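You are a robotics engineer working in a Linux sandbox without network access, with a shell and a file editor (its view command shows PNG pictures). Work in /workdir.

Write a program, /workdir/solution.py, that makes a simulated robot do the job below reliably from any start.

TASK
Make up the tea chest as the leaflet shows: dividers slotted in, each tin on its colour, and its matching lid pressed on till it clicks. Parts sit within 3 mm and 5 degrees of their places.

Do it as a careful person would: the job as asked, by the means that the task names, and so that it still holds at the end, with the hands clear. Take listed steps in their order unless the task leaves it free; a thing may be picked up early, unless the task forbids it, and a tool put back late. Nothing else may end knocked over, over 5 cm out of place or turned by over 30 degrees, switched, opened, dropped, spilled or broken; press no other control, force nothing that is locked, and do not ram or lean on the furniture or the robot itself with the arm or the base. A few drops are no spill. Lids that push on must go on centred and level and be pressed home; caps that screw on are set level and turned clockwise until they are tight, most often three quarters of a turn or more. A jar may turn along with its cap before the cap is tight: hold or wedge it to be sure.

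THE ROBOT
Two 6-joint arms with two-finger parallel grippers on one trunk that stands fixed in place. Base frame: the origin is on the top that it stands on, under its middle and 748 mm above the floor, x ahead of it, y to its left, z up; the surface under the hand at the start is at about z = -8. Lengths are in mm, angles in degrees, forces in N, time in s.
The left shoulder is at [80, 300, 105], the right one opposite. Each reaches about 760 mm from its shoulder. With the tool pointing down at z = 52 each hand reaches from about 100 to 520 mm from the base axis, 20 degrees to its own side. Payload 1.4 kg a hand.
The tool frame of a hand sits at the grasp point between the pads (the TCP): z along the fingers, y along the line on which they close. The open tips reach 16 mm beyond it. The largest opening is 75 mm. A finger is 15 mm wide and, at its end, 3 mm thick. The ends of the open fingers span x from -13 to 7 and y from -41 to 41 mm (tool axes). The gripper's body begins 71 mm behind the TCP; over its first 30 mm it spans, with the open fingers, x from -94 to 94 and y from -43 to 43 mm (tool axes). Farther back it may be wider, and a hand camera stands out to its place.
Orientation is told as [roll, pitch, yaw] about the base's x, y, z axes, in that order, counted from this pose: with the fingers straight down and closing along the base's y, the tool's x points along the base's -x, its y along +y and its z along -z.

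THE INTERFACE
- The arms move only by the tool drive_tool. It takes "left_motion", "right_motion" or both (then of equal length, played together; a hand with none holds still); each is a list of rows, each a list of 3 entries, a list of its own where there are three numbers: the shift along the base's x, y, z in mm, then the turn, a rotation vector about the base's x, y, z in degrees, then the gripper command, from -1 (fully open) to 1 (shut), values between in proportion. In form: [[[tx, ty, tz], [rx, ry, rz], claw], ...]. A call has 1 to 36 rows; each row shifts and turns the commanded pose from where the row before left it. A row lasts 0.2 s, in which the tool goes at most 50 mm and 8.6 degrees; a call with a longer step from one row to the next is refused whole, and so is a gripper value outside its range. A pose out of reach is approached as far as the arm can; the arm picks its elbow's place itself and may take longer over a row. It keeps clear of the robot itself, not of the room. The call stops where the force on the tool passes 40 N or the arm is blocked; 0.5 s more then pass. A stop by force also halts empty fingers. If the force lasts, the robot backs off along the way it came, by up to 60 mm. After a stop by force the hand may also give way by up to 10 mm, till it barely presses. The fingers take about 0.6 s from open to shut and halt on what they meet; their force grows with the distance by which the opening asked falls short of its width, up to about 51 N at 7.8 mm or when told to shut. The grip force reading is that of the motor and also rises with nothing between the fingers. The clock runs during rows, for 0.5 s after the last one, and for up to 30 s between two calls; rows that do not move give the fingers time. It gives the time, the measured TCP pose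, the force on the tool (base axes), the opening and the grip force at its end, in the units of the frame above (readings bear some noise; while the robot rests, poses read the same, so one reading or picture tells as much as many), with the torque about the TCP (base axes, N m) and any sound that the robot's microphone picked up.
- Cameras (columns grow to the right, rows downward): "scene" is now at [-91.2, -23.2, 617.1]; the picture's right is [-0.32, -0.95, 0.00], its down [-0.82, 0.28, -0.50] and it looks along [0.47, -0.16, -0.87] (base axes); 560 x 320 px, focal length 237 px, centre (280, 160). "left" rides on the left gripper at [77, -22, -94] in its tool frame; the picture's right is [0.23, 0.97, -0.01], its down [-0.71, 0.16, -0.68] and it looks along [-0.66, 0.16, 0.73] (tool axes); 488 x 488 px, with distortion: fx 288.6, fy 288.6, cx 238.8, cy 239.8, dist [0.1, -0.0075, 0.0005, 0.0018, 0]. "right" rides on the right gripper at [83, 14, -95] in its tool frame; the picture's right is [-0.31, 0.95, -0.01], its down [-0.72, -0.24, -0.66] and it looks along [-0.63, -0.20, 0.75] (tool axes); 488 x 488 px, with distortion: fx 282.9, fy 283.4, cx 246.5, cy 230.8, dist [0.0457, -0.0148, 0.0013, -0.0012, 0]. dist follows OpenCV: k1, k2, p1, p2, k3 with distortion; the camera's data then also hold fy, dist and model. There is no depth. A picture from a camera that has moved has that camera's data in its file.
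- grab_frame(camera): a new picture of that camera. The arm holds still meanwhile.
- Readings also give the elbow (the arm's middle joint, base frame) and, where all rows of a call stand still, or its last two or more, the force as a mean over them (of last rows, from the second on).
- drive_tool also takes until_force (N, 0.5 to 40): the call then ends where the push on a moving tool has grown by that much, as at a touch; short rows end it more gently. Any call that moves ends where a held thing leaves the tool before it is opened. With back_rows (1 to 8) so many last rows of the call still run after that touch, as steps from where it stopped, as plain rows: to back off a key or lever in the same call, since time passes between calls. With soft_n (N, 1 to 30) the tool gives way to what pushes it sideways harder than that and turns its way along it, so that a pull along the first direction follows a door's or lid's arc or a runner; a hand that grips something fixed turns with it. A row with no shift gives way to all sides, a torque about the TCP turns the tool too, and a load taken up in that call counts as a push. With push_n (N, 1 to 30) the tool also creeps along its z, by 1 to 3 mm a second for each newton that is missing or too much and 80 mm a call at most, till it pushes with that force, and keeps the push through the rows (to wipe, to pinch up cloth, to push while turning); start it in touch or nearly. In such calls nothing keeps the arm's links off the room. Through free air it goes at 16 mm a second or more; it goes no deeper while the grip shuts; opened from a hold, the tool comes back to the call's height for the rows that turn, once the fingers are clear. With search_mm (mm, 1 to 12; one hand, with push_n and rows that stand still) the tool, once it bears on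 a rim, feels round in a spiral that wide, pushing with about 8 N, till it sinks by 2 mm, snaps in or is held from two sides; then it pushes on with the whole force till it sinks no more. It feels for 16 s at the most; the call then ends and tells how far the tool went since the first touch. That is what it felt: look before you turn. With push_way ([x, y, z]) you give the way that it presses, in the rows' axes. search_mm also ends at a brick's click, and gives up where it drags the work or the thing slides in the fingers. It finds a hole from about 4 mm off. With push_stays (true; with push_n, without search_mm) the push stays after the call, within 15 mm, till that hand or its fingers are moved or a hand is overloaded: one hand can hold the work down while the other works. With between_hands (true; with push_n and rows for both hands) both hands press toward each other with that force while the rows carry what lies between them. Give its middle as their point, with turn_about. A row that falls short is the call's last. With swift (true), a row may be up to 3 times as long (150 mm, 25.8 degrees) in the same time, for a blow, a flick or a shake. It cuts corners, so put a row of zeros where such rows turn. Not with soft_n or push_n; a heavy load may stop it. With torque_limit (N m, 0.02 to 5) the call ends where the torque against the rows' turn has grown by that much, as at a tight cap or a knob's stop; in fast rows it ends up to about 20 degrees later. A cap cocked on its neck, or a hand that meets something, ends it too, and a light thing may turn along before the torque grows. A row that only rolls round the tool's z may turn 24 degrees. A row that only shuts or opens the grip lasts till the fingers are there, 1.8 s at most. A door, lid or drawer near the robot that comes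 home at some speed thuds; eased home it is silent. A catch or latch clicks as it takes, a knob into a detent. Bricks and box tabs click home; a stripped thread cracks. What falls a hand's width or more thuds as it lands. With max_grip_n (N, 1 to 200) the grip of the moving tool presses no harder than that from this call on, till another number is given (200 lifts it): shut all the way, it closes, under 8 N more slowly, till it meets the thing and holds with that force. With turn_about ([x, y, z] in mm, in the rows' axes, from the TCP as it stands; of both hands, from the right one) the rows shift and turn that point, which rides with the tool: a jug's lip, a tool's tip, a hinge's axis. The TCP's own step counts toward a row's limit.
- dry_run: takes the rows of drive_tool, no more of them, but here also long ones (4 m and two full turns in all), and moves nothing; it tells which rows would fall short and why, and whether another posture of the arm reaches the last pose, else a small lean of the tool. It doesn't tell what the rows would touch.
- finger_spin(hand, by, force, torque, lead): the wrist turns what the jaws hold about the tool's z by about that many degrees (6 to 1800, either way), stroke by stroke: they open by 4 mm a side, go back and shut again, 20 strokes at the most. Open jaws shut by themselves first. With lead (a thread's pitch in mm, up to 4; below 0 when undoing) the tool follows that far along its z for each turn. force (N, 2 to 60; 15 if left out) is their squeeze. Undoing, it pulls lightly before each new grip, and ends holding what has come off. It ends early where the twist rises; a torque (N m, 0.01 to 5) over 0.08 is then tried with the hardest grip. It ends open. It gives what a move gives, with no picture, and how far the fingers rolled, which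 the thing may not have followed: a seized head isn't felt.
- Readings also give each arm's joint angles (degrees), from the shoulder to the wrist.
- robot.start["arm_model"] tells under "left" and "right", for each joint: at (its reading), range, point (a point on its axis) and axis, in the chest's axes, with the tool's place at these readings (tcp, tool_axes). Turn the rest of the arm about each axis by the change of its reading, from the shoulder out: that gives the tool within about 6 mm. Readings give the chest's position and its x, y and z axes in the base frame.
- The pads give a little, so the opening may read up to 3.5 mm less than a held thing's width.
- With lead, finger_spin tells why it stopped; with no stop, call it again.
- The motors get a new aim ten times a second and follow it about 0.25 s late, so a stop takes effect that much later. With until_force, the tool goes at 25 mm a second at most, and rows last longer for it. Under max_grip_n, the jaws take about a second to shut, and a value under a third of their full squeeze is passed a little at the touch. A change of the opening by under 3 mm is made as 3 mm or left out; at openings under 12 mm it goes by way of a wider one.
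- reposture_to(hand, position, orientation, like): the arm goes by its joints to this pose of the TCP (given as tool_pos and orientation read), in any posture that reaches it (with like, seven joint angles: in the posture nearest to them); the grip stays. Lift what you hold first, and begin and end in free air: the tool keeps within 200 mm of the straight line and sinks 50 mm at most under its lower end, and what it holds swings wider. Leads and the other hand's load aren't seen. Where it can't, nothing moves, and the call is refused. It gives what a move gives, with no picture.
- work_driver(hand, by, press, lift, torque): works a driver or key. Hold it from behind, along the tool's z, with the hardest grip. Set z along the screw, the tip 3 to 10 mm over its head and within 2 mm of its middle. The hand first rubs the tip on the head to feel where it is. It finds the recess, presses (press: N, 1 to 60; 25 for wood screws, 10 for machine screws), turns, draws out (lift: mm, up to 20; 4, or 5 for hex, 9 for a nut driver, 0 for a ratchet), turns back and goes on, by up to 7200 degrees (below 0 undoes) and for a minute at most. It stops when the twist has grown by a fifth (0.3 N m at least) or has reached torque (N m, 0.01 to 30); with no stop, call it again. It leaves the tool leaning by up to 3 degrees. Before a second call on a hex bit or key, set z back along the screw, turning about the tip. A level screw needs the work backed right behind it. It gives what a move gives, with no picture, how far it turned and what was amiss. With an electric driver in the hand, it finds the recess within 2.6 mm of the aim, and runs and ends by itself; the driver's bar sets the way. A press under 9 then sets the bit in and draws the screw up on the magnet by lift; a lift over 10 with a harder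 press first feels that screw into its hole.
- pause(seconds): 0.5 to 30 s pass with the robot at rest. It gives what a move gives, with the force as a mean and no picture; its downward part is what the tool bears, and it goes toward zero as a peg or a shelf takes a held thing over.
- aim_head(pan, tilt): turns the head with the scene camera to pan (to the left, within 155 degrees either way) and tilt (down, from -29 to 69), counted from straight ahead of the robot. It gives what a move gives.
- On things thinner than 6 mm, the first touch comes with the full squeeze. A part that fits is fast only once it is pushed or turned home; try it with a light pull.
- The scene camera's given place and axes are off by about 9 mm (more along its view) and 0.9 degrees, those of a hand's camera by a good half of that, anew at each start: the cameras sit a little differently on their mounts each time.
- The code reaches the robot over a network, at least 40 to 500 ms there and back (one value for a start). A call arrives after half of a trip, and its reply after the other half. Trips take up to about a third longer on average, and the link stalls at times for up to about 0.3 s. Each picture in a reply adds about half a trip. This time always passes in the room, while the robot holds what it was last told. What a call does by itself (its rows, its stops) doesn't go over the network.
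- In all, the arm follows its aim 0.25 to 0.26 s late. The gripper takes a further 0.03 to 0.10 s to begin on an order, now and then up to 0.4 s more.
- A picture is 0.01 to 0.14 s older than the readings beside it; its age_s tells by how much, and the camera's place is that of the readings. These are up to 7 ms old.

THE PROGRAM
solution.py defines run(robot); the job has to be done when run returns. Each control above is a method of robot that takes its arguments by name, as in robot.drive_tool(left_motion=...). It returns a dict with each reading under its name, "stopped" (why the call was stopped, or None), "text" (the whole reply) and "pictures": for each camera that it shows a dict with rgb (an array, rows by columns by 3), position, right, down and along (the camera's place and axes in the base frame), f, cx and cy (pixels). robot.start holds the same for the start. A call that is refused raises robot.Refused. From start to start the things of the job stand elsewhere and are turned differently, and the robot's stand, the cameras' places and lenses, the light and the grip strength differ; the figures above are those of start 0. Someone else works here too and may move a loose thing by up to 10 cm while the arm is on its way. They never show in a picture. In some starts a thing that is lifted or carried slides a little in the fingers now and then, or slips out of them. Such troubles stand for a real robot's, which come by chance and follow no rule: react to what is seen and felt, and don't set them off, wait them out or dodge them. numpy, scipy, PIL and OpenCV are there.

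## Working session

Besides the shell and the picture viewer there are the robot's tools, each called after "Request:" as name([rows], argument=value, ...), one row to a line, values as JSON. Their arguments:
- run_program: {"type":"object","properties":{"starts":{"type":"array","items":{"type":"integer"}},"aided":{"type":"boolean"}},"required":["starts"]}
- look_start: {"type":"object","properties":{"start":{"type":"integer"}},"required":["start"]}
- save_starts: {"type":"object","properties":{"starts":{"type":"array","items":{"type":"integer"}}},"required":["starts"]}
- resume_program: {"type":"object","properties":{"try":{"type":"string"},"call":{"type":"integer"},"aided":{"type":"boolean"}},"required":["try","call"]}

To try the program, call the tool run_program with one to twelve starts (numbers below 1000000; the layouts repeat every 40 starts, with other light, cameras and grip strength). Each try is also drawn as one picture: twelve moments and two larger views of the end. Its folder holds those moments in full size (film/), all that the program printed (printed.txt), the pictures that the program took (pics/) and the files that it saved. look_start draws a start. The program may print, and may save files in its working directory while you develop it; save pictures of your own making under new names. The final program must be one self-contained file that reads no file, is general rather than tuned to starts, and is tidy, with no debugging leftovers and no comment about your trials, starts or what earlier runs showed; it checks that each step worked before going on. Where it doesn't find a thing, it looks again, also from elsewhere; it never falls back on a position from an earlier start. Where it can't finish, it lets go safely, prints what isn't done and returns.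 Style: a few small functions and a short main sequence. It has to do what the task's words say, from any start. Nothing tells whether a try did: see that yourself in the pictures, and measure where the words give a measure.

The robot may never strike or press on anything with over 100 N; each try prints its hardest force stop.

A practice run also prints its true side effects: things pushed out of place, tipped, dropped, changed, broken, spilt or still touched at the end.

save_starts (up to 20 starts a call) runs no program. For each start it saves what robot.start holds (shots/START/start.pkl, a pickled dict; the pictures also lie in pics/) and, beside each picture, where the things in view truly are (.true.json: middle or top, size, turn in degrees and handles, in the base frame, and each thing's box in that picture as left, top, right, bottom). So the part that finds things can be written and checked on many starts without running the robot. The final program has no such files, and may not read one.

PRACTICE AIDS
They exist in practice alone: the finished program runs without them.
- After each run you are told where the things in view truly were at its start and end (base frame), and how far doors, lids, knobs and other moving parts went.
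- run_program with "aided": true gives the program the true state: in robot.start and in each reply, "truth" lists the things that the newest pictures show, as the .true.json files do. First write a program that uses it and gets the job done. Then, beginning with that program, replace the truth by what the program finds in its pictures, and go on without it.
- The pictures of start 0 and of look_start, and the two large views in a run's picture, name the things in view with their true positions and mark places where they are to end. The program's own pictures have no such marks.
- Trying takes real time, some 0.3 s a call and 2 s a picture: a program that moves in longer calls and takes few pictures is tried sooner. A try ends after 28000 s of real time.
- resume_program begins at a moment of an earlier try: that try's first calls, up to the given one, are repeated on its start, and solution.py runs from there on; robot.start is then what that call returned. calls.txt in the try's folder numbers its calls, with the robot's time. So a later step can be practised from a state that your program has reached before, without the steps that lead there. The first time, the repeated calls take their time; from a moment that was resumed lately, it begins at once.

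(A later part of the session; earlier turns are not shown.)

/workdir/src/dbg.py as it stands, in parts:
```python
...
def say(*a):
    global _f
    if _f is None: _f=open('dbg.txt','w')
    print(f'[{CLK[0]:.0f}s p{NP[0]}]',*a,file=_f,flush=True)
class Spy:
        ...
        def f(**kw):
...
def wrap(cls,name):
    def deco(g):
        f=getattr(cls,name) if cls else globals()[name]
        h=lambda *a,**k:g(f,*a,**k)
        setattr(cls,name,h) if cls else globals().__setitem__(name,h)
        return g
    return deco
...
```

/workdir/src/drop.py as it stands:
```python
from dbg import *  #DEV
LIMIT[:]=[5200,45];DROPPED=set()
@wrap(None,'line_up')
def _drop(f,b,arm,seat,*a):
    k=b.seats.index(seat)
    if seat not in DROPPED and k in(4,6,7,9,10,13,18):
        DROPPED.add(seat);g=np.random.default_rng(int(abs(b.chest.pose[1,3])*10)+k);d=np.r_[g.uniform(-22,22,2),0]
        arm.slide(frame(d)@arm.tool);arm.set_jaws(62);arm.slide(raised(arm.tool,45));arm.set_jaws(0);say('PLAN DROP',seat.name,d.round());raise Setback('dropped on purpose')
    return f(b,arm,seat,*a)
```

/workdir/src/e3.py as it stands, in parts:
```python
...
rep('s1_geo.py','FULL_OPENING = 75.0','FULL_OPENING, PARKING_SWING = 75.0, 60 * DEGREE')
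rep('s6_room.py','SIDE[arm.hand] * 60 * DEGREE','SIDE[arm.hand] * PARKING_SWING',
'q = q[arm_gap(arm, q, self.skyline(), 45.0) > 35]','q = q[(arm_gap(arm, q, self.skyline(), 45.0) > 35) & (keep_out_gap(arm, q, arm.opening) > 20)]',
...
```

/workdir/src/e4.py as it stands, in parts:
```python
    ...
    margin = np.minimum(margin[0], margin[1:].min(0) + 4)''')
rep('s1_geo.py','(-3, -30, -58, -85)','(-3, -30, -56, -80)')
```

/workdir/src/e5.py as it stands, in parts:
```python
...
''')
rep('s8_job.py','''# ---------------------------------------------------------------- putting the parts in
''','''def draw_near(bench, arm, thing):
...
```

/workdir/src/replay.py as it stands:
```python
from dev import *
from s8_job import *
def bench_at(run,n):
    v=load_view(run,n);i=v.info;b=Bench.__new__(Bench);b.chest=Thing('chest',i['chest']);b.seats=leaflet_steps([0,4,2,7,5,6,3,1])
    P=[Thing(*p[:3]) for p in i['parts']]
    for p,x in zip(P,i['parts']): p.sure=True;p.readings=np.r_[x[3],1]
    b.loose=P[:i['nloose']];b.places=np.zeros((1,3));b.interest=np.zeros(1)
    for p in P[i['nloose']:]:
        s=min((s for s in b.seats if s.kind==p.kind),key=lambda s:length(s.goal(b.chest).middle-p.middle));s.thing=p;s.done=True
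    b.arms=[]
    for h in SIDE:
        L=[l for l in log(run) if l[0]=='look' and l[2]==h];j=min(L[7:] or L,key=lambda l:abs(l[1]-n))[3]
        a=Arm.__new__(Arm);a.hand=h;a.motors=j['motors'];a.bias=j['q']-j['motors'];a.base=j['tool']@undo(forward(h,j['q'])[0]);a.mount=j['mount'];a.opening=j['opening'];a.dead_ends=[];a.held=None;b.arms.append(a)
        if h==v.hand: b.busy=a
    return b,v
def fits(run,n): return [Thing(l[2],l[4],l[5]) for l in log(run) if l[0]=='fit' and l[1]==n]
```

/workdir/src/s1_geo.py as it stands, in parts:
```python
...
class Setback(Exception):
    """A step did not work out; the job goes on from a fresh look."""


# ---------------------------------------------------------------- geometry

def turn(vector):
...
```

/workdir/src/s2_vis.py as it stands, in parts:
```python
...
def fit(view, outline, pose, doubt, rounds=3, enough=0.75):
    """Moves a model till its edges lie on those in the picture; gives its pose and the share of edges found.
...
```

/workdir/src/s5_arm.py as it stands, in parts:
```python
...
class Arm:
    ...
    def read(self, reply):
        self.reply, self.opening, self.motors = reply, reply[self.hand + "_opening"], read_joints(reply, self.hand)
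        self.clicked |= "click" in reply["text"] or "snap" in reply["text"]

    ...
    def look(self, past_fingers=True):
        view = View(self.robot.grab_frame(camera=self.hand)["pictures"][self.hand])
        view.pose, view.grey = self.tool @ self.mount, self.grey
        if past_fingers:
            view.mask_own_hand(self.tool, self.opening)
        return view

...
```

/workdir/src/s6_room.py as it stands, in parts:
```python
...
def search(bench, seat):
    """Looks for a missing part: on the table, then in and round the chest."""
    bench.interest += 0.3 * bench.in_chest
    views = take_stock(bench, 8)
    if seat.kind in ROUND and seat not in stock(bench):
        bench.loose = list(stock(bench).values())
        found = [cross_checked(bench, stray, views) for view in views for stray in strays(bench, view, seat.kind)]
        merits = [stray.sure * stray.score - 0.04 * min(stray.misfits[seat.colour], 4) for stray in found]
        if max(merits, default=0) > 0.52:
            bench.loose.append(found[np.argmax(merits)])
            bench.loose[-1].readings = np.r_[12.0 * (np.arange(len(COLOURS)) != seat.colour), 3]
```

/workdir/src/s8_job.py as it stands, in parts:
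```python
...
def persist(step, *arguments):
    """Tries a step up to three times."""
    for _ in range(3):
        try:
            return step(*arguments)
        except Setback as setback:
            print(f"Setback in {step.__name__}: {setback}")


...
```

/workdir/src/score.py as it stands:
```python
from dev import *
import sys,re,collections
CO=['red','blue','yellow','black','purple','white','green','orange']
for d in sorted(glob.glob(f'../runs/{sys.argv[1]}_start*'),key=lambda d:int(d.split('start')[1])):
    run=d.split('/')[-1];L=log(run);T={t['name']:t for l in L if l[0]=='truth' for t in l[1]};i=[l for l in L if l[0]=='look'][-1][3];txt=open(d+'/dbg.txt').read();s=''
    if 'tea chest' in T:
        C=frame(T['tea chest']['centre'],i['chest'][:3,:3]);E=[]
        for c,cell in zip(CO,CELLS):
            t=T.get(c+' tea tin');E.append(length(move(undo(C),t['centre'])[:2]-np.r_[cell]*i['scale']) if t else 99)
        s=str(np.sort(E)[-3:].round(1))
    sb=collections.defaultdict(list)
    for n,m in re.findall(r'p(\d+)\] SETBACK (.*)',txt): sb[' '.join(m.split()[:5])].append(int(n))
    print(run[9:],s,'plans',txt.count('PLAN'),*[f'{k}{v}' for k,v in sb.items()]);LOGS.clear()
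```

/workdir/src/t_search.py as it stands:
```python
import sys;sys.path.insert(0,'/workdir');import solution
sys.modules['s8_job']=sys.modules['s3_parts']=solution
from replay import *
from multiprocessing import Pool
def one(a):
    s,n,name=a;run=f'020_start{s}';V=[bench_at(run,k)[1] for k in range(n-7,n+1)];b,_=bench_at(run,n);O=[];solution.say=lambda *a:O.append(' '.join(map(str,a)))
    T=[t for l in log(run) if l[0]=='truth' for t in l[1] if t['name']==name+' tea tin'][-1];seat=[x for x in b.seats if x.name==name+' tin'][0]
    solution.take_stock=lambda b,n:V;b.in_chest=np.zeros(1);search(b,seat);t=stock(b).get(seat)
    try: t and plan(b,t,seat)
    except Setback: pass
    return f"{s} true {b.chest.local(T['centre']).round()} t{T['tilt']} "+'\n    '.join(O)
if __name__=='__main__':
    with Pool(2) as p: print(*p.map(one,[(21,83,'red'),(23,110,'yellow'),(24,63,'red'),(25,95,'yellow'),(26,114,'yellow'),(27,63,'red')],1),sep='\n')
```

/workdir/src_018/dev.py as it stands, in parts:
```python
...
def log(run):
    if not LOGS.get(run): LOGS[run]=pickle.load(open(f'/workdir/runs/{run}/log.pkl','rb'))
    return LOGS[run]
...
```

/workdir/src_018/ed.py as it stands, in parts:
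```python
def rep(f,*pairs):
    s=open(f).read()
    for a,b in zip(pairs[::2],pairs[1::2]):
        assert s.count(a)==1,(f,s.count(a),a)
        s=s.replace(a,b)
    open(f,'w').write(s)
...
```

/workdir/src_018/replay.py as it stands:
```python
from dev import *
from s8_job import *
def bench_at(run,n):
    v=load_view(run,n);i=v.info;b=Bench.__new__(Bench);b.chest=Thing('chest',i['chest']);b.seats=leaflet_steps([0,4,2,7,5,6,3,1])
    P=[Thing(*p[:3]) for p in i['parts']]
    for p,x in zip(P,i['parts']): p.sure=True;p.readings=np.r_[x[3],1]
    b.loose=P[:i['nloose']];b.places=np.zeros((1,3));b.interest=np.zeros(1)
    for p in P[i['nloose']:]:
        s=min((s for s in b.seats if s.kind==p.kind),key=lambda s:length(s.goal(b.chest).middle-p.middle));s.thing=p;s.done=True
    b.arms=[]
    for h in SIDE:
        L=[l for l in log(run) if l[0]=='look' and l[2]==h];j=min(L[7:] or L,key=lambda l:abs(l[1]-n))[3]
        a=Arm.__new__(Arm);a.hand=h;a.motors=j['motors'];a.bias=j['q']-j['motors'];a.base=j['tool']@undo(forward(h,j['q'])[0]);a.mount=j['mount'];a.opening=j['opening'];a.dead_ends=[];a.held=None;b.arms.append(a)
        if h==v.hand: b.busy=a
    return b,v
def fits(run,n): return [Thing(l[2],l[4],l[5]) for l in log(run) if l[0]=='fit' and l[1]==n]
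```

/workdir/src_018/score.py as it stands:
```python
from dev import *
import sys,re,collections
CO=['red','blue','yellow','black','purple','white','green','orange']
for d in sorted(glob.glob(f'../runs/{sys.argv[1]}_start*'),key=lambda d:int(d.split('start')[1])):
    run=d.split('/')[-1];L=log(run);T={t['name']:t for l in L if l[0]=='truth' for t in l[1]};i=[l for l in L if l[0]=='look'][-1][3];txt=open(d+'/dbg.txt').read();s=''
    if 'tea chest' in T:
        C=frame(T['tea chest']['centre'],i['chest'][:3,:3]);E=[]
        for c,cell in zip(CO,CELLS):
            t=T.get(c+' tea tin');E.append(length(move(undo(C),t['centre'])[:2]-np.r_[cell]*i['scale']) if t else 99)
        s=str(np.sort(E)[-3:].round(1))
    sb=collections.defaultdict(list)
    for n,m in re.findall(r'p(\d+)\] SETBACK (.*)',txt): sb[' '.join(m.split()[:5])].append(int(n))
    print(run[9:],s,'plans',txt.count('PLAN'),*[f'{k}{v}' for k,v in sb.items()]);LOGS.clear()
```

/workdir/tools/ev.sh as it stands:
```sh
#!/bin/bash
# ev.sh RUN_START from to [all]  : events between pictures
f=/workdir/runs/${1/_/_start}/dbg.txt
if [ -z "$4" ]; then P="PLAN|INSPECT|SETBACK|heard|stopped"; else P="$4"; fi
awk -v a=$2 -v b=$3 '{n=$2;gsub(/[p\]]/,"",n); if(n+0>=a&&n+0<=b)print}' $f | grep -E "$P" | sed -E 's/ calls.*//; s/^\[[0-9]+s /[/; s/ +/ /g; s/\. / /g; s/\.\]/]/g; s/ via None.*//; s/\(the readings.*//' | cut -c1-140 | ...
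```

```bash
cd /workdir/src; export OMP_NUM_THREADS=1; python3 - <<'EOF'
from ed import *
rep('s6_room.py','default=0) > 0.52:','default=0) > 0.54:')
rep('s1_geo.py','''the job goes on from a fresh look."""
''','''the job goes on from a fresh look."""


TROUBLES = (Setback, ValueError, IndexError)  # The last two come of a picture that leaves nothing to fit.
''')
rep('s8_job.py','''        except Setback as setback:
            print''','''        except TROUBLES as setback:
            print''','''        except Setback as setback:
            upset''','''        except TROUBLES as setback:
            upset''')
open('dbg.py','a').write('''def loud(name):
    @wrap(None,name)
    def _l(f,*a):
        try: return f(*a)
        except (ValueError,IndexError) as e: say('SETBACK ERROR',[f'{x.name}:{x.lineno}' for x in traceback.extract_tb(e.__traceback__) if x.name[0] not in '_<'],repr(e));raise
for n_ in('fetch','inspect','mend','recover','calibrate','take_stock'): loud(n_)
''')
EOF
../build.sh s[1-9]_*.py dbg.py drop.py; sed -i "s/\[(21,83,'red'),(23,110,'yellow'),(24,63,'red'),(25,95,'yellow'),(26,114,'yellow'),(27,63,'red')\]/[(24,63,'red'),(27,63,'red')]/" t_search.py; python3 t_search.py
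```

```text
1958 ../solution.py
24 true [ 23. -87.  25.] t0 STRAYS red tin | [ 23. -90.  29.] ln1 s0.87 n1 c0.0 | [-29. -31.  18.] ln90 s0.58 n1 c3.4 | [ 35. -30.  21.] ln92 s0.57 n1 c2.7
    PLAN red tin red tin [417. -33.  39.] ln1 s0.87 right tilt 17 x 0 via None 0.1s
27 true [ 25. -86.  42.] t60 STRAYS red tin | [ 32. -86.  42.] ln59 s0.81 n1 c0.0 | [10. 94. 57.] ln89 s0.57 n1 c2.9 | [-40.  94.  55.] ln89 s0.55 n1 c3.0
    PLAN red tin red tin [ 514. -250.   56.] ln59 s0.81 right tilt 75 x 0 via red tin [ 208. -562.   18.] ln90 s0.81 1.5s
```

Request:
run_program(starts=[21,28,29,30,31], aided=true)

```text
start 21: the program ran to its end; ended at 4773 s after 2512 calls; force stops 1, the hardest at 40 N; side effects: wj tin on the floor; picture: runs/021_start21/film.png
truly, at the start (base frame, mm): long divider middle [349.0, -203.0, 21.0], turned 121.0 degrees; short divider middle [235.0, -106.0, 21.0], turned 121.0 degrees; short divider middle [307.0, -228.0, 21.0], turned 121.0 degrees; short divider middle [380.0, -350.0, 21.0], turned 121.0 degrees; black tea tin middle [326.0, 79.0, 31.0], turned 21.0 degrees; yellow tea tin middle [290.0, -41.0, 31.0], turned 36.0 degrees; blue tea tin middle [343.0, -20.0, 31.0], turned 81.0 degrees; red tea tin middle [95.0, -60.0, 12.0], turned 127.0 degrees; orange tea tin middle [351.0, 209.0, 31.0], turned 153.0 degrees; green tea tin middle [179.0, 173.0, 20.0], turned -11.0 degrees; white tea tin middle [172.0, -2.0, 31.0], turned 53.0 degrees; purple tea tin middle [269.0, 224.0, 20.0], turned 156.0 degrees; black tin lid middle [714.0, -493.0, -3.0], turned -28.0 degrees; yellow tin lid middle [501.0, -412.0, 8.0], turned -39.0 degrees; blue tin lid middle [487.0, -597.0, -3.0], turned -147.0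 degrees; red tin lid middle [569.0, -312.0, 8.0], turned 2.0 degrees
truly, at the end (base frame, mm): long divider middle [446.0, -149.0, 27.0], turned -63.0 degrees; short divider middle [419.0, -96.0, 27.0], turned 27.0 degrees; short divider middle [447.0, -148.0, 27.0], turned -153.0 degrees; short divider middle [474.0, -201.0, 27.0], turned -153.0 degrees; black tea tin middle [431.0, -56.0, 37.0], turned 162.0 degrees; yellow tea tin middle [467.0, -111.0, 37.0], turned -170.0 degrees; blue tea tin middle [486.0, -161.0, 37.0], turned 16.0 degrees; orange tea tin middle [381.0, -85.0, 37.0], turned 156.0 degrees; white tea tin middle [408.0, -136.0, 37.0], turned -12.0 degrees; purple tea tin middle [343.0, -285.0, 23.0], turned -39.0 degrees; black tin lid middle [431.0, -56.0, 64.0], turned 10.0 degrees; yellow tin lid middle [292.0, -487.0, -3.0], turned -99.0 degrees; red tin lid middle [570.0, -312.0, 8.0], turned 2.0 degrees; orange tin lid middle [647.0, -536.0, -3.0], turned 90.0 degrees; green tin lid middle [320.0, -355.0, 6.0], turned -145.0 degrees; purple tin lid middle [458.0, -238.0, 14.0], turned 108.0 degrees
['run:1928', 'run:1834', 'fill:1825', 'persist:1798', 'recover:1791', 'let_go:1547', 'set_jaws:939', 'send:866', 'f:1853'] TimeoutError()
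calls 2512 pics 520 real 7104 cpu 1068 clock 4770.1 setbacks 46

start 28: the program ran to its end; ended at 5206 s after 2320 calls; force stops 0; side effects: none; picture: runs/021_start28/film.png
truly, at the start (base frame, mm): long divider middle [301.0, 49.0, 29.0], turned 80.0 degrees; short divider middle [277.0, 192.0, 29.0], turned 80.0 degrees; short divider middle [255.0, 57.0, 29.0], turned 80.0 degrees; short divider middle [232.0, -79.0, 29.0], turned 80.0 degrees; black tea tin middle [372.0, 217.0, 38.0], turned -18.0 degrees; yellow tea tin middle [463.0, 178.0, 38.0], turned -33.0 degrees; blue tea tin middle [489.0, 279.0, 38.0], turned -56.0 degrees; red tea tin middle [570.0, 345.0, 38.0], turned -5.0 degrees; orange tea tin middle [239.0, 162.0, 38.0], turned -51.0 degrees; green tea tin middle [257.0, 330.0, 38.0], turned 151.0 degrees; white tea tin middle [422.0, 361.0, 38.0], turned 134.0 degrees; purple tea tin middle [412.0, 440.0, 28.0], turned -81.0 degrees; black tin lid middle [247.0, -352.0, 5.0], turned 144.0 degrees; yellow tin lid middle [303.0, -280.0, 16.0], turned 4.0 degrees; blue tin lid middle [201.0, -181.0, 16.0], turned 138.0 degrees; red tin lid middle [474.0, -292.0, 13.0], turned 14.0 degrees
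truly, at the end (base frame, mm): long divider middle [415.0, 29.0, 34.0], turned 80.0 degrees; short divider middle [424.0, 86.0, 34.0], turned 170.0 degrees; short divider middle [415.0, 29.0, 34.0], turned 170.0 degrees; short divider middle [405.0, -27.0, 34.0], turned 170.0 degrees; black tea tin middle [458.0, 108.0, 44.0], turned -140.0 degrees; yellow tea tin middle [447.0, 52.0, 44.0], turned 154.0 degrees; blue tea tin middle [437.0, -2.0, 44.0], turned -110.0 degrees; red tea tin middle [429.0, -61.0, 44.0], turned 68.0 degrees; orange tea tin middle [398.0, 124.0, 44.0], turned -61.0 degrees; green tea tin middle [391.0, 62.0, 44.0], turned -138.0 degrees; white tea tin middle [381.0, 8.0, 44.0], turned 135.0 degrees; purple tea tin middle [372.0, -50.0, 44.0], turned -161.0 degrees; black tin lid middle [458.0, 108.0, 70.0], turned -80.0 degrees; blue tin lid middle [437.0, -2.0, 70.0], turned 158.0 degrees; red tin lid middle [429.0, -61.0, 70.0], turned 58.0 degrees; orange tin lid middle [447.0, 52.0, 70.0], turned -63.0 degrees
['run:1928', 'run:1834', 'fill:1812', 'fetch:1737', 'take_hold:1506', 'use:1087', 'wake:849', 'f:1853'] TimeoutError()
calls 2320 pics 491 real 6816 cpu 723 clock 5204.7 setbacks 13

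start 29: the program ran to its end; ended at 4721 s after 2439 calls; force stops 2, the hardest at 44 N; side effects: wj tin is still touched; picture: runs/021_start29/film.png
truly, at the start (base frame, mm): long divider middle [286.0, 128.0, 29.0], turned 97.0 degrees; short divider middle [218.0, 263.0, 29.0], turned 97.0 degrees; short divider middle [237.0, 121.0, 29.0], turned 97.0 degrees; short divider middle [255.0, -20.0, 29.0], turned 97.0 degrees; black tea tin middle [467.0, 484.0, 39.0], turned -105.0 degrees; yellow tea tin middle [266.0, 465.0, 39.0], turned 173.0 degrees; blue tea tin middle [179.0, 270.0, 39.0], turned -99.0 degrees; red tea tin middle [244.0, 386.0, 39.0], turned 31.0 degrees; orange tea tin middle [389.0, 392.0, 39.0], turned 153.0 degrees; green tea tin middle [370.0, 549.0, 28.0], turned -68.0 degrees; white tea tin middle [355.0, 450.0, 39.0], turned -135.0 degrees; purple tea tin middle [163.0, 362.0, 39.0], turned -44.0 degrees; black tin lid middle [372.0, -265.0, 11.0], turned 177.0 degrees; yellow tin lid middle [341.0, -173.0, 16.0], turned 90.0 degrees; blue tin lid middle [256.0, -144.0, 16.0], turned -37.0 degrees; red tin lid middle [444.0, -32.0, 16.0], turned 178.0 degrees
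truly, at the end (base frame, mm): long divider middle [410.0, 141.0, 35.0], turned 98.0 degrees; short divider middle [403.0, 200.0, 35.0], turned -172.0 degrees; short divider middle [411.0, 141.0, 35.0], turned -172.0 degrees; short divider middle [418.0, 83.0, 35.0], turned -172.0 degrees; yellow tea tin middle [438.0, 171.0, 45.0], turned -73.0 degrees; blue tea tin middle [443.0, 117.0, 45.0], turned -165.0 degrees; orange tea tin middle [368.0, 225.0, 45.0], turned 157.0 degrees; green tea tin middle [383.0, 167.0, 64.0], turned -140.0 degrees; white tea tin middle [382.0, 107.0, 45.0], turned 56.0 degrees; purple tea tin middle [393.0, 51.0, 45.0], turned -149.0 degrees; black tin lid middle [419.0, 231.0, 37.0], turned -51.0 degrees; blue tin lid middle [443.0, 117.0, 72.0], turned 47.0 degrees; red tin lid middle [451.0, 58.0, 72.0], turned 175.0 degrees; orange tin lid middle [368.0, 225.0, 72.0], turned 53.0 degrees; white tin lid middle [382.0, 107.0, 72.0], turned -78.0 degrees; purple tin lid middle [393.0, 51.0, 72.0], turned 121.0 degrees
['run:1928', 'run:1837', 'fill:1825', 'persist:1798', 'recover:1785', 'leave:1700', 'let_go:1547', 'set_jaws:939', 'send:866', 'f:1853'] TimeoutError()
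calls 2439 pics 466 real 6728 cpu 776 clock 4719.0 setbacks 46

start 30: the program ran to its end; ended at 4245 s after 2206 calls; force stops 2, the hardest at 40 N; side effects: none; picture: runs/021_start30/film.png
truly, at the start (base frame, mm): long divider middle [319.0, 239.0, 27.0], turned 78.0 degrees; short divider middle [300.0, 389.0, 27.0], turned 78.0 degrees; short divider middle [271.0, 249.0, 27.0], turned 78.0 degrees; short divider middle [242.0, 108.0, 27.0], turned 78.0 degrees; black tea tin middle [435.0, 560.0, 37.0], turned 171.0 degrees; yellow tea tin middle [407.0, 504.0, 37.0], turned -166.0 degrees; blue tea tin middle [529.0, 397.0, 37.0], turned -50.0 degrees; red tea tin middle [344.0, 594.0, 37.0], turned 95.0 degrees; orange tea tin middle [463.0, 392.0, 37.0], turned -24.0 degrees; green tea tin middle [556.0, 638.0, 18.0], turned 164.0 degrees; white tea tin middle [236.0, 473.0, 18.0], turned 83.0 degrees; purple tea tin middle [652.0, 483.0, 18.0], turned -100.0 degrees; black tin lid middle [204.0, 143.0, 14.0], turned -24.0 degrees; yellow tin lid middle [470.0, 10.0, 14.0], turned 136.0 degrees; blue tin lid middle [157.0, -144.0, 8.0], turned -159.0 degrees; red tin lid middle [443.0, -63.0, 14.0], turned -116.0 degrees
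truly, at the end (base frame, mm): long divider middle [485.0, 208.0, 33.0], turned 72.0 degrees; short divider middle [504.0, 264.0, 33.0], turned -18.0 degrees; short divider middle [485.0, 208.0, 33.0], turned 162.0 degrees; black tea tin middle [540.0, 283.0, 43.0], turned 160.0 degrees; yellow tea tin middle [528.0, 226.0, 43.0], turned -63.0 degrees; blue tea tin middle [502.0, 169.0, 43.0], turned -128.0 degrees; orange tea tin middle [486.0, 303.0, 43.0], turned -13.0 degrees; green tea tin middle [471.0, 240.0, 43.0], turned -93.0 degrees; black tin lid middle [540.0, 283.0, 70.0], turned -48.0 degrees; yellow tin lid middle [528.0, 226.0, 70.0], turned 153.0 degrees; blue tin lid middle [447.0, 177.0, 36.0], turned -25.0 degrees; green tin lid middle [503.0, 267.0, 74.0], turned 164.0 degrees; tea chest middle [485.0, 208.0, 27.0], turned -108.0 degrees; tea chest work board middle [384.0, 225.0, 8.0], turned -102.0 degrees; tea chest leaflet middle [652.0, 169.0, 129.0], turned -102.0 degrees
['run:1928', 'run:1837', 'fill:1809', 'recover:1791', 'let_go:1547', 'set_jaws:939', 'send:866', 'f:1853'] TimeoutError()
calls 2206 pics 460 real 5666 cpu 606 clock 4243.6 setbacks 46

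start 31: the program ran to its end; ended at 3478 s after 1940 calls; force stops 0; side effects: none; picture: runs/021_start31/film.png
truly, at the start (base frame, mm): long divider middle [262.0, 114.0, 28.0], turned 103.0 degrees; short divider middle [186.0, 238.0, 28.0], turned 103.0 degrees; short divider middle [216.0, 104.0, 28.0], turned 103.0 degrees; short divider middle [246.0, -31.0, 28.0], turned 103.0 degrees; black tea tin middle [252.0, 260.0, 37.0], turned 155.0 degrees; yellow tea tin middle [378.0, 415.0, 37.0], turned 69.0 degrees; red tea tin middle [208.0, 520.0, 27.0], turned -93.0 degrees; orange tea tin middle [316.0, 466.0, 37.0], turned -31.0 degrees; green tea tin middle [169.0, 457.0, 37.0], turned -152.0 degrees; white tea tin middle [335.0, 345.0, 37.0], turned 154.0 degrees; purple tea tin middle [381.0, 509.0, 37.0], turned -89.0 degrees; black tin lid middle [287.0, -358.0, 4.0], turned 60.0 degrees; yellow tin lid middle [323.0, -189.0, 15.0], turned -139.0 degrees; blue tin lid middle [531.0, -213.0, 12.0], turned -62.0 degrees; red tin lid middle [542.0, -105.0, 13.0], turned -50.0 degrees; orange tin lid middle [433.0, -257.0, 4.0], turned 35.0 degrees
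truly, at the end (base frame, mm): long divider middle [375.0, 139.0, 33.0], turned 103.0 degrees; short divider middle [362.0, 194.0, 33.0], turned -167.0 degrees; short divider middle [375.0, 139.0, 33.0], turned -167.0 degrees; short divider middle [387.0, 84.0, 33.0], turned -167.0 degrees; black tea tin middle [384.0, 228.0, 43.0], turned 108.0 degrees; yellow tea tin middle [397.0, 173.0, 43.0], turned -113.0 degrees; red tea tin middle [420.0, 63.0, 43.0], turned 167.0 degrees; orange tea tin middle [327.0, 216.0, 43.0], turned -97.0 degrees; green tea tin middle [341.0, 160.0, 43.0], turned 109.0 degrees; white tea tin middle [353.0, 105.0, 43.0], turned -104.0 degrees; purple tea tin middle [366.0, 50.0, 43.0], turned -152.0 degrees; black tin lid middle [384.0, 228.0, 69.0], turned -162.0 degrees; yellow tin lid middle [397.0, 173.0, 69.0], turned -42.0 degrees; red tin lid middle [420.0, 63.0, 69.0], turned -35.0 degrees; orange tin lid middle [327.0, 216.0, 69.0], turned 153.0 degrees; green tin lid middle [341.0, 160.0, 69.0], turned -176.0 degrees
Not done: ['blue tin', 'blue lid']
calls 1939 pics 418 real 4835 cpu 653 clock 3477.5 setbacks 10
```

```bash
cd /workdir/src; python3 score.py 021 | cut -c1-700; cat > ../tools/evs.sh <<'EOF'
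#!/bin/bash
# short events
/workdir/tools/ev.sh $1 $2 $3 "PLAN|INSPECT|SETBACK|STRAYS" | sed -E 's/PLAN (\w+ \w+) \1/PLAN \1/; s/ x 0//; s/(via) \w+ \w+ (\[[^]]*\] ln[0-9]+).*/\1 \2/; s/INSPECT/I/; s/SETBACK/SB/; s/([0-9]\.[0-9])[0-9]( |\])/\1\2/g; s/(STRAYS[^|]*\|[^|]*)\|.*/\1/; s/ \((right|left) hand\): the//' | cut -c1-100 | uniq
EOF
chmod +x ../tools/evs.sh; ../tools/evs.sh 021_31 55 420
```

```text
21 [ 140.2  470.7 1686.7] plans 54 stopped in row 7 (right[59] no grip leads to the[61, 61, 61, 61, 318, 318, 318, 318, 500, 500, 500, 500, 520, 520, 520, 520] stopped in row 24 (right[83] dropped on purpose[97, 116, 174, 235, 300] it is not in its[175, 236, 483] there is no room for[196, 500, 519, 520] stopped in row 10 (right[198] it has not been found[206, 214, 491] stopped in row 6 (right[224] stopped in row 9 (right[252] it does not sit well[261] it is no longer where[262, 310, 449, 510] it catches on the mouth[356, 386, 420, 448] the chest does not show[456]
28 [2.4 3.1 6.4] plans 64 dropped on purpose[54, 81, 121, 223, 258, 329, 433] from close by, it is[93] it is not in its[224] it is no longer where[352, 483] the fingers did not get[480, 482]
29 [  4.2   6.3 445.2] plans 69 dropped on purpose[55, 99, 135, 178, 220, 289] it has not been found[63, 357] stopped in row 7 (left[94] it is not in its[100, 197, 337] from close by, it is[112] the chest does not show[236, 301, 310, 315, 319, 323, 327, 400, 404, 408, 412, 422, 435, 454, 458, 462, 466] it is no longer where[237, 248, 257, 258, 349] stopped in row 10 (left[240, 243] stopped in row 8 (left[256] the fingers did not get[347, 379, 383] no grip leads to the[365, 365, 365, 365] stopped in row 1 (right[381]
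30 [ 13.9  17.5 371.2] plans 72 dropped on purpose[64, 97, 148, 239, 265, 312, 377] there is no room for[109, 322, 323, 324, 325] it is not in its[313] from close by, it is[364, 366, 390] no grip leads to the[374, 374, 374, 374] the fingers did not get[387, 389, 413] the chest does not show[403, 419, 423, 427, 437, 441, 445, 449, 450, 451, 452, 453, 454, 455, 456, 457, 458, 459, 460] it is no longer where[404, 429] stopped in row 1 (left[415] stopped in row 9 (left[419]
31 [  1.5   2.  363.4] plans 53 dropped on purpose[67, 95, 133, 175, 237, 374] a pose was out of[88, 89, 90, 92]
[p55] I short divider [-0.2 0.2 -0 ] ln0.0 s0.7 
[p55] PLAN short divider short [180 241 30] ln0 s0.7 left tilt 6 x 32
[p64] I short divider [-0.6 0.1 -0 ] ln0.0 s0.7 
[p64] PLAN red tin [202 526 30] ln1 s0.8 left tilt 12
[p67] PLAN DROP red tin [-14 -10 0]
[p67] SB dropped on purpose
[p75] STRAYS red tin | [ 33 -90 43] ln56 s0.7 n1 c1.0 
[p75] PLAN red tin [421 62 60] ln56 s0.7 left tilt 58 via [138 -62 29] ln0
[p78] PLAN red tin [139 -64 29] ln0 s0.7 left tilt 12
[p86] I red tin [-0.9 0.4 -0 ] ln0.0 s0.7 
[p86] PLAN blue tin [129 359 38] ln1 s0.7 left tilt -7
[p88] SB a pose was out of reach
[p88] PLAN blue tin [127 359 42] ln1 s0.7 left tilt -7
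[p89] SB a pose was out of reach
[p89] PLAN blue tin [127 360 41] ln1 s0.7 left tilt -7
[p90] SB a pose was out of reach
[p90] PLAN blue tin [128 359 42] ln1 s0.7 left tilt -7
[p92] SB a pose was out of reach
[p92] PLAN yellow tin [375 421 38] ln0 s0.7 left tilt 6
[p95] PLAN DROP yellow tin [ 18 -17 0]
[p95] SB dropped on purpose
[p103] STRAYS yellow tin | [28 33 46] ln47 s0.7 n1 c1.2 
[p103] PLAN yellow tin [390 181 63] ln47 s0.7 left tilt 17
[p111] I yellow tin [-2.0 0.8 -0 ] ln0.0 s0.7 
[p111] PLAN yellow tin [389 176 45] ln0 s0.7 left tilt 6
[p121] I yellow tin [-2.0 0.9 -0 ] ln0.0 s0.7 
[p121] PLAN yellow tin [389 177 45] ln0 s0.7 left tilt 6
[p130] I yellow tin [ 0.3 -0.2 -0 ] ln0.0 s0.7 
[p130] PLAN black tin [244 263 38] ln1 s0.7 left tilt 6
[p133] PLAN DROP black tin [-12 -12 0]
[p133] SB dropped on purpose
[p141] STRAYS black tin | [35 92 42] ln50 s0.7 n1 c0.9 
[p141] PLAN black tin [384 240 59] ln50 s0.7 left tilt 45 via [ 76 601 29] ln0
[p144] PLAN black tin [ 76 610 29] ln0 s0.5 left tilt 6
[p153] I black tin [-1.4 -0.0 -0 ] ln0.0 s0.7 
[p153] PLAN purple tin [376 515 39] ln1 s0.8 left tilt 12
[p162] I purple tin [-2.3 1.9 -0 ] ln0.0 s0.8 
[p162] PLAN purple tin [358 54 45] ln0 s0.8 left tilt 12
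[p172] I purple tin [-0.0 -0.1 -0 ] ln0.0 s0.7 
[p172] PLAN white tin [328 350 38] ln0 s0.6 left tilt 6
[p175] PLAN DROP white tin [10 1 0]
[p175] SB dropped on purpose
[p183] STRAYS white tin | [-34 -29 42] ln57 s0.7 n1 c0.0 
[p183] PLAN white tin [343 106 59] ln57 s0.7 left tilt 22
[p193] I white tin [ 1.6 -1.4 -0 ] ln0.0 s0.7 
[p193] PLAN white tin [350 107 45] ln0 s0.7 left tilt 6
[p204] I white tin [-3.4 -0.8 -0 ] ln0.0 s0.7 
[p204] PLAN white tin [345 106 45] ln0 s0.7 left tilt 6
[p215] I white tin [-1.4 2.3 -0 ] ln0.0 s0.7 
[p215] PLAN white tin [346 110 45] ln0 s0.7 left tilt 6
[p224] I white tin [-2.0 3.7 -0 ] ln0.0 s0.7 
[p224] PLAN white tin [345 111 45] ln0 s0.7 m1.1 left tilt 6
[p234] I white tin [-1.2 1.5 -0 ] ln0.0 s0.7 
[p234] PLAN green tin [162 462 40] ln1 s0.8 left tilt 6
[p237] PLAN DROP green tin [-22 -12 0]
[p237] SB dropped on purpose
[p245] STRAYS green tin | [-24 24 44] ln38 s0.7 n1 c0.0 
[p245] PLAN green tin [341 160 61] ln38 s0.7 left tilt 38
[p257] I green tin [-1.5 2.9 -0 ] ln0.0 s0.8 
[p257] PLAN green tin [333 166 45] ln0 s0.8 left tilt 6
[p267] I green tin [-2.3 1.6 -0 ] ln0.0 s0.7 
[p267] PLAN green tin [333 165 45] ln0 s0.7 left tilt 6
[p277] I green tin [-0.3 0.5 -0 ] ln0.0 s0.7 
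[p277] PLAN orange tin [311 471 39] ln0 s0.7 left tilt 6
[p285] I orange tin [-1.6 0.8 -0 ] ln0.0 s0.7 
[p285] PLAN orange tin [321 220 45] ln0 s0.7 left tilt 6
[p297] I orange tin [ 0.2 0.1 -0 ] ln0.0 s0.7 
[p297] PLAN red lid [ 543 -103 10] ln22 s0.9 m1.2 right tilt 38
[p310] I red lid [-1.7 0.6 -0 ] ln0.0 s0.8 clicked
[p310] PLAN red lid [414 65 71] ln0 s0.8 m1.4 left tilt 17
[p315] I red lid [-0.8 1.0 -0 ] ln0.0 s0.7 clicked
[p315] PLAN yellow lid [ 318 -186 18] ln1 s0.8 m1.5 right tilt 0 via [138 -62 7] ln0
[p318] PLAN yellow lid [138 -61 7] ln0 s0.7 m1.6 left tilt 6
[p328] I yellow lid [-0.2 0.4 -0 ] ln0.0 s0.7 clicked
[p328] PLAN black lid [ 280 -358 6] ln0 s0.8 m1.1 right tilt 0 via [138 -62 7] ln0
[p331] PLAN black lid [137 -64 7] ln0 s0.7 m1.4 left tilt 6
[p340] I black lid [-0.1 -0.6 -0 ] ln0.0 s0.7 clicked
[p340] PLAN purple lid [ 417 -160 16] ln0 s0.9 right tilt 17
[p351] I purple lid [-1.9 -2.0 -0 ] ln0.0 s0.8 clicked
[p351] PLAN purple lid [359 50 71] ln0 s0.8 left tilt 12
[p357] I purple lid [ 0.2 2.3 -0 ] ln0.0 s0.8 clicked
[p357] PLAN purple lid [360 55 71] ln0 s0.8 left tilt 12
[p362] I purple lid [ 0.2 0.7 -0 ] ln0.0 s0.8 clicked
[p362] PLAN white lid [377 -78 17] ln1 s0.7 left tilt 17
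[p371] I white lid [-0.5 0.6 -0 ] ln0.0 s0.9 clicked
[p371] PLAN green lid [482 -42 16] ln0 s0.8 left tilt 27
[p374] PLAN DROP green lid [19 -5 0]
[p374] SB dropped on purpose
[p382] STRAYS green lid | [-15 20 66] ln5 s0.8 n1 c0.0 
[p382] PLAN green lid [351 159 83] ln5 s0.8 left tilt 6
[p392] I green lid [ 0.1 -0.0 -0 ] ln0.0 s0.8 clicked
[p392] PLAN orange lid [ 427 -257 6] ln1 s0.8 right tilt 0 via [138 -62 7] ln0
[p395] PLAN orange lid [138 -62 7] ln0 s0.7 m1.0 left tilt 6
[p406] I orange lid [-1.3 0.7 -0 ] ln0.0 s0.7 clicked
[p407] I red lid [-0.7 1.0 -0 ] ln0.0 s0.7 clicked
[p408] I yellow lid [-1.4 0.9 1.9 ] ln2.8 s0.8 clicked
[p408] PLAN yellow lid [390 177 73] ln3 s0.8 m1.7 left tilt 12
[p413] I yellow lid [ 0.0 0.5 -0 ] ln0.0 s0.7 clicked
[p414] I black lid [-0.1 -0.6 -0 ] ln0.0 s0.7 clicked
[p415] I purple lid [ 0.2 0.6 -0 ] ln0.0 s0.8 clicked
[p416] I white lid [-0.5 0.5 -0 ] ln0.0 s0.9 clicked
[p417] I green lid [ 0.0 -0.0 -0 ] ln0.0 s0.8 clicked
[p418] I orange lid [-1.4 0.8 -0 ] ln0.0 s0.7 clicked
```

```bash
cd /workdir/src; ../tools/ev.sh 021_31 195 204 '.' | grep -v "fit chest"; python3 - <<'EOF'
from replay import *
L=log('021_start31')
for l in L:
    if l[0]=='truth' and 195<=l[2]<=215:
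        print([(l[2],*t['centre'],t['tilt']) for t in l[1] if t['name']=='white tea tin'],end='')
import re
for d in sorted(glob.glob('../runs/018_start*')+glob.glob('../runs/021_start*')):
    E=[np.hypot(*map(float,m.split()[:2])) for m in re.findall(r'INSPECT \w+ tin \[(.*?)\]',open(d+'/dbg.txt').read())]
    print('\n',d[8:],len(E),np.median(E).round(1),(np.array(E)>1.8).sum(),end='')
EOF
```

```text
[p195] fit tin 0.79 [-1.3 -0.8 0.8 0.1 0 -0.2]
[p195] set_jaws 53.2 [ 0.4 0.5 -0.1 -0 0.1 0.1] open 52.7
[p195] settle 1 [-0.8 -0.6 0.3 -0.2 0.2 -0 ]
[p195] settle 0 [-1 -0.1 -0.1 0 0.1 -0 ]
[p195] set_jaws 0.0 [-0.2 -0.2 0.2 -0.1 0 -0 ] open 40.5
[p196] fit tin 0.61 [ 1.5 -0.8 -0.1 -0 -0 0 ]
[p196] fit tin 0.78 [ 1.5 -0.9 0.9 -1.1 -1.7 0 ]
[p197] fit tin 0.62 [ 1.5 -0.8 -0.1 -0 -0 0 ]
[p197] fit tin 0.78 [ 1.5 -1 0.9 -1.1 -1.8 0 ]
[p197] settle 2 [-0.2 0.3 -0.2 0.1 -0.1 0.1]
[p198] fit tin 0.62 [ 1.4 -0.8 0.1 -0 -0 0 ]
[p198] fit tin 0.78 [ 1.4 -1 1 -1.1 -1.8 0 ]
[p198] settle 1 [-0.2 0.1 -0.4 -0.1 -0.1 0.1]
[p199] fit tin 0.70 [-0.7 0.3 1.5 -0 -0 0 ]
[p199] fit tin 0.80 [ 0.7 -0.5 1.1 -0.7 -1.1 0 ]
[p199] settle 1 [-0.7 0.3 -1.2 0 -0 0.1]
[p200] fit tin 0.69 [-0.7 0.2 1.3 -0 -0 0 ]
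[p200] fit tin 0.78 [ 0.5 -0.4 1.1 -0.7 -1.1 0 ]
[p200] settle 0 [-0.4 0.6 -1.1 0.1 -0 0.1]
[p200] over [ 0.4 -0.6 4.6 -0.1 0 -0.1]
[p200] sink 7.1 [-0.4 -0.9 -3.1 0.3 1.2 0.1] open 40.2
[p201] fit tin 0.73 [ 0.6 -0.3 1.8 -0 -0 -0 ]
[p201] fit tin 0.77 [ 1.4 -0.9 1.7 -0.7 -0.5 0 ]
[p201] settle 3 [-0 -0 -0.5 -0.3 -0.7 0 ]
[p201] sink 5.5 [-1.5 -1.5 -3.8 -0.3 1.2 0 ] open 40.2
[p202] fit tin 0.70 [ 1.9 -0.6 1.6 -0 0 0 ]
[p202] fit tin 0.78 [ 0.6 -0.7 2.2 -0.5 1 0 ]
[p202] settle 3 [ 0.2 -0 -0.8 -0.7 -0.1 -0 ]
[p202] sink 5.8 [-1.4 -1.2 -4.5 0.1 1 -0.2] open 40.2
[p203] fit tin 0.59 [ 3 -0.8 1.2 0 0 0 ]
[p203] fit tin 0.76 [ 0.1 -0.4 2.5 0.1 2 0 ]
[p203] settle 5 [ 0.3 -0.1 0.3 -0.2 -0.5 0.1]
[p203] sink 4.7 [-1.1 -1.6 -3 0 0.7 -0.3] open 40.2
[p203] set_jaws 50.2 [-0.1 0.3 -0.1 0 0.1 0.1] open 49.1
[p203] set_jaws 75.0 [-0 -0.1 0.1 -0 -0 -0 ] open 74.2
[p204] fit tin 0.74 [-3.3 -1.5 0.4 -0 -0 -0 ]
[p204] fit tin 0.76 [-2.8 -1.7 0.3 -0.1 -0.6 0 ]
[p204] INSPECT white tin [-3.41 -0.88 -0 ] ln0.0 s0.74 
[p204] PLAN white tin white tin [345 106 45] ln0 s0.74 left tilt 6 x 0
[p204] set_jaws 75.0 [0 0 0 0 0 0] open 74.2
[(195, 354.0, 104.0, 43.0, 0)][(196, 354.0, 104.0, 91.0, 0)][(197, 353.0, 104.0, 93.0, 2)][(198, 353.0, 104.0, 88.0, 2)][(199, 352.0, 105.0, 43.0, 2)][(200, 355.0, 103.0, 46.0, 1)][(201, 354.0, 102.0, 43.0, 1)][(202, 350.0, 104.0, 44.0, 2)][(203, 350.0, 105.0, 44.0, 3)][(204, 350.0, 103.0, 43.0, 0)][(205, 350.0, 103.0, 43.0, 0)][(206, 350.0, 103.0, 43.0, 0)][(207, 350.0, 102.0, 92.0, 0)][(208, 353.0, 105.0, 96.0, 0)][(209, 353.0, 105.0, 89.0, 1)][(210, 353.0, 105.0, 86.0, 2)][(211, 353.0, 105.0, 45.0, 2)][(212, 354.0, 104.0, 45.0, 0)][(213, 354.0, 104.0, 43.0, 1)][(214, 352.0, 106.0, 43.0, 2)][(215, 351.0, 107.0, 43.0, 0)]
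 018_start10 12 1.5 4
 018_start11 10 1.2 2
 018_start12 19 2.6 13
 018_start13 14 1.7 7
 018_start14 10 1.2 2
 018_start15 12 1.5 4
 018_start16 19 2.4 12
 018_start17 11 0.9 3
 018_start18 12 1.8 6
 018_start19 11 1.8 4
 018_start20 13 1.0 5
 018_start22 10 1.4 2
 021_start21 12 1.8 5
 021_start28 20 2.4 15
 021_start29 10 1.6 3
 021_start30 17 1.9 11
 021_start31 17 2.2 11
```

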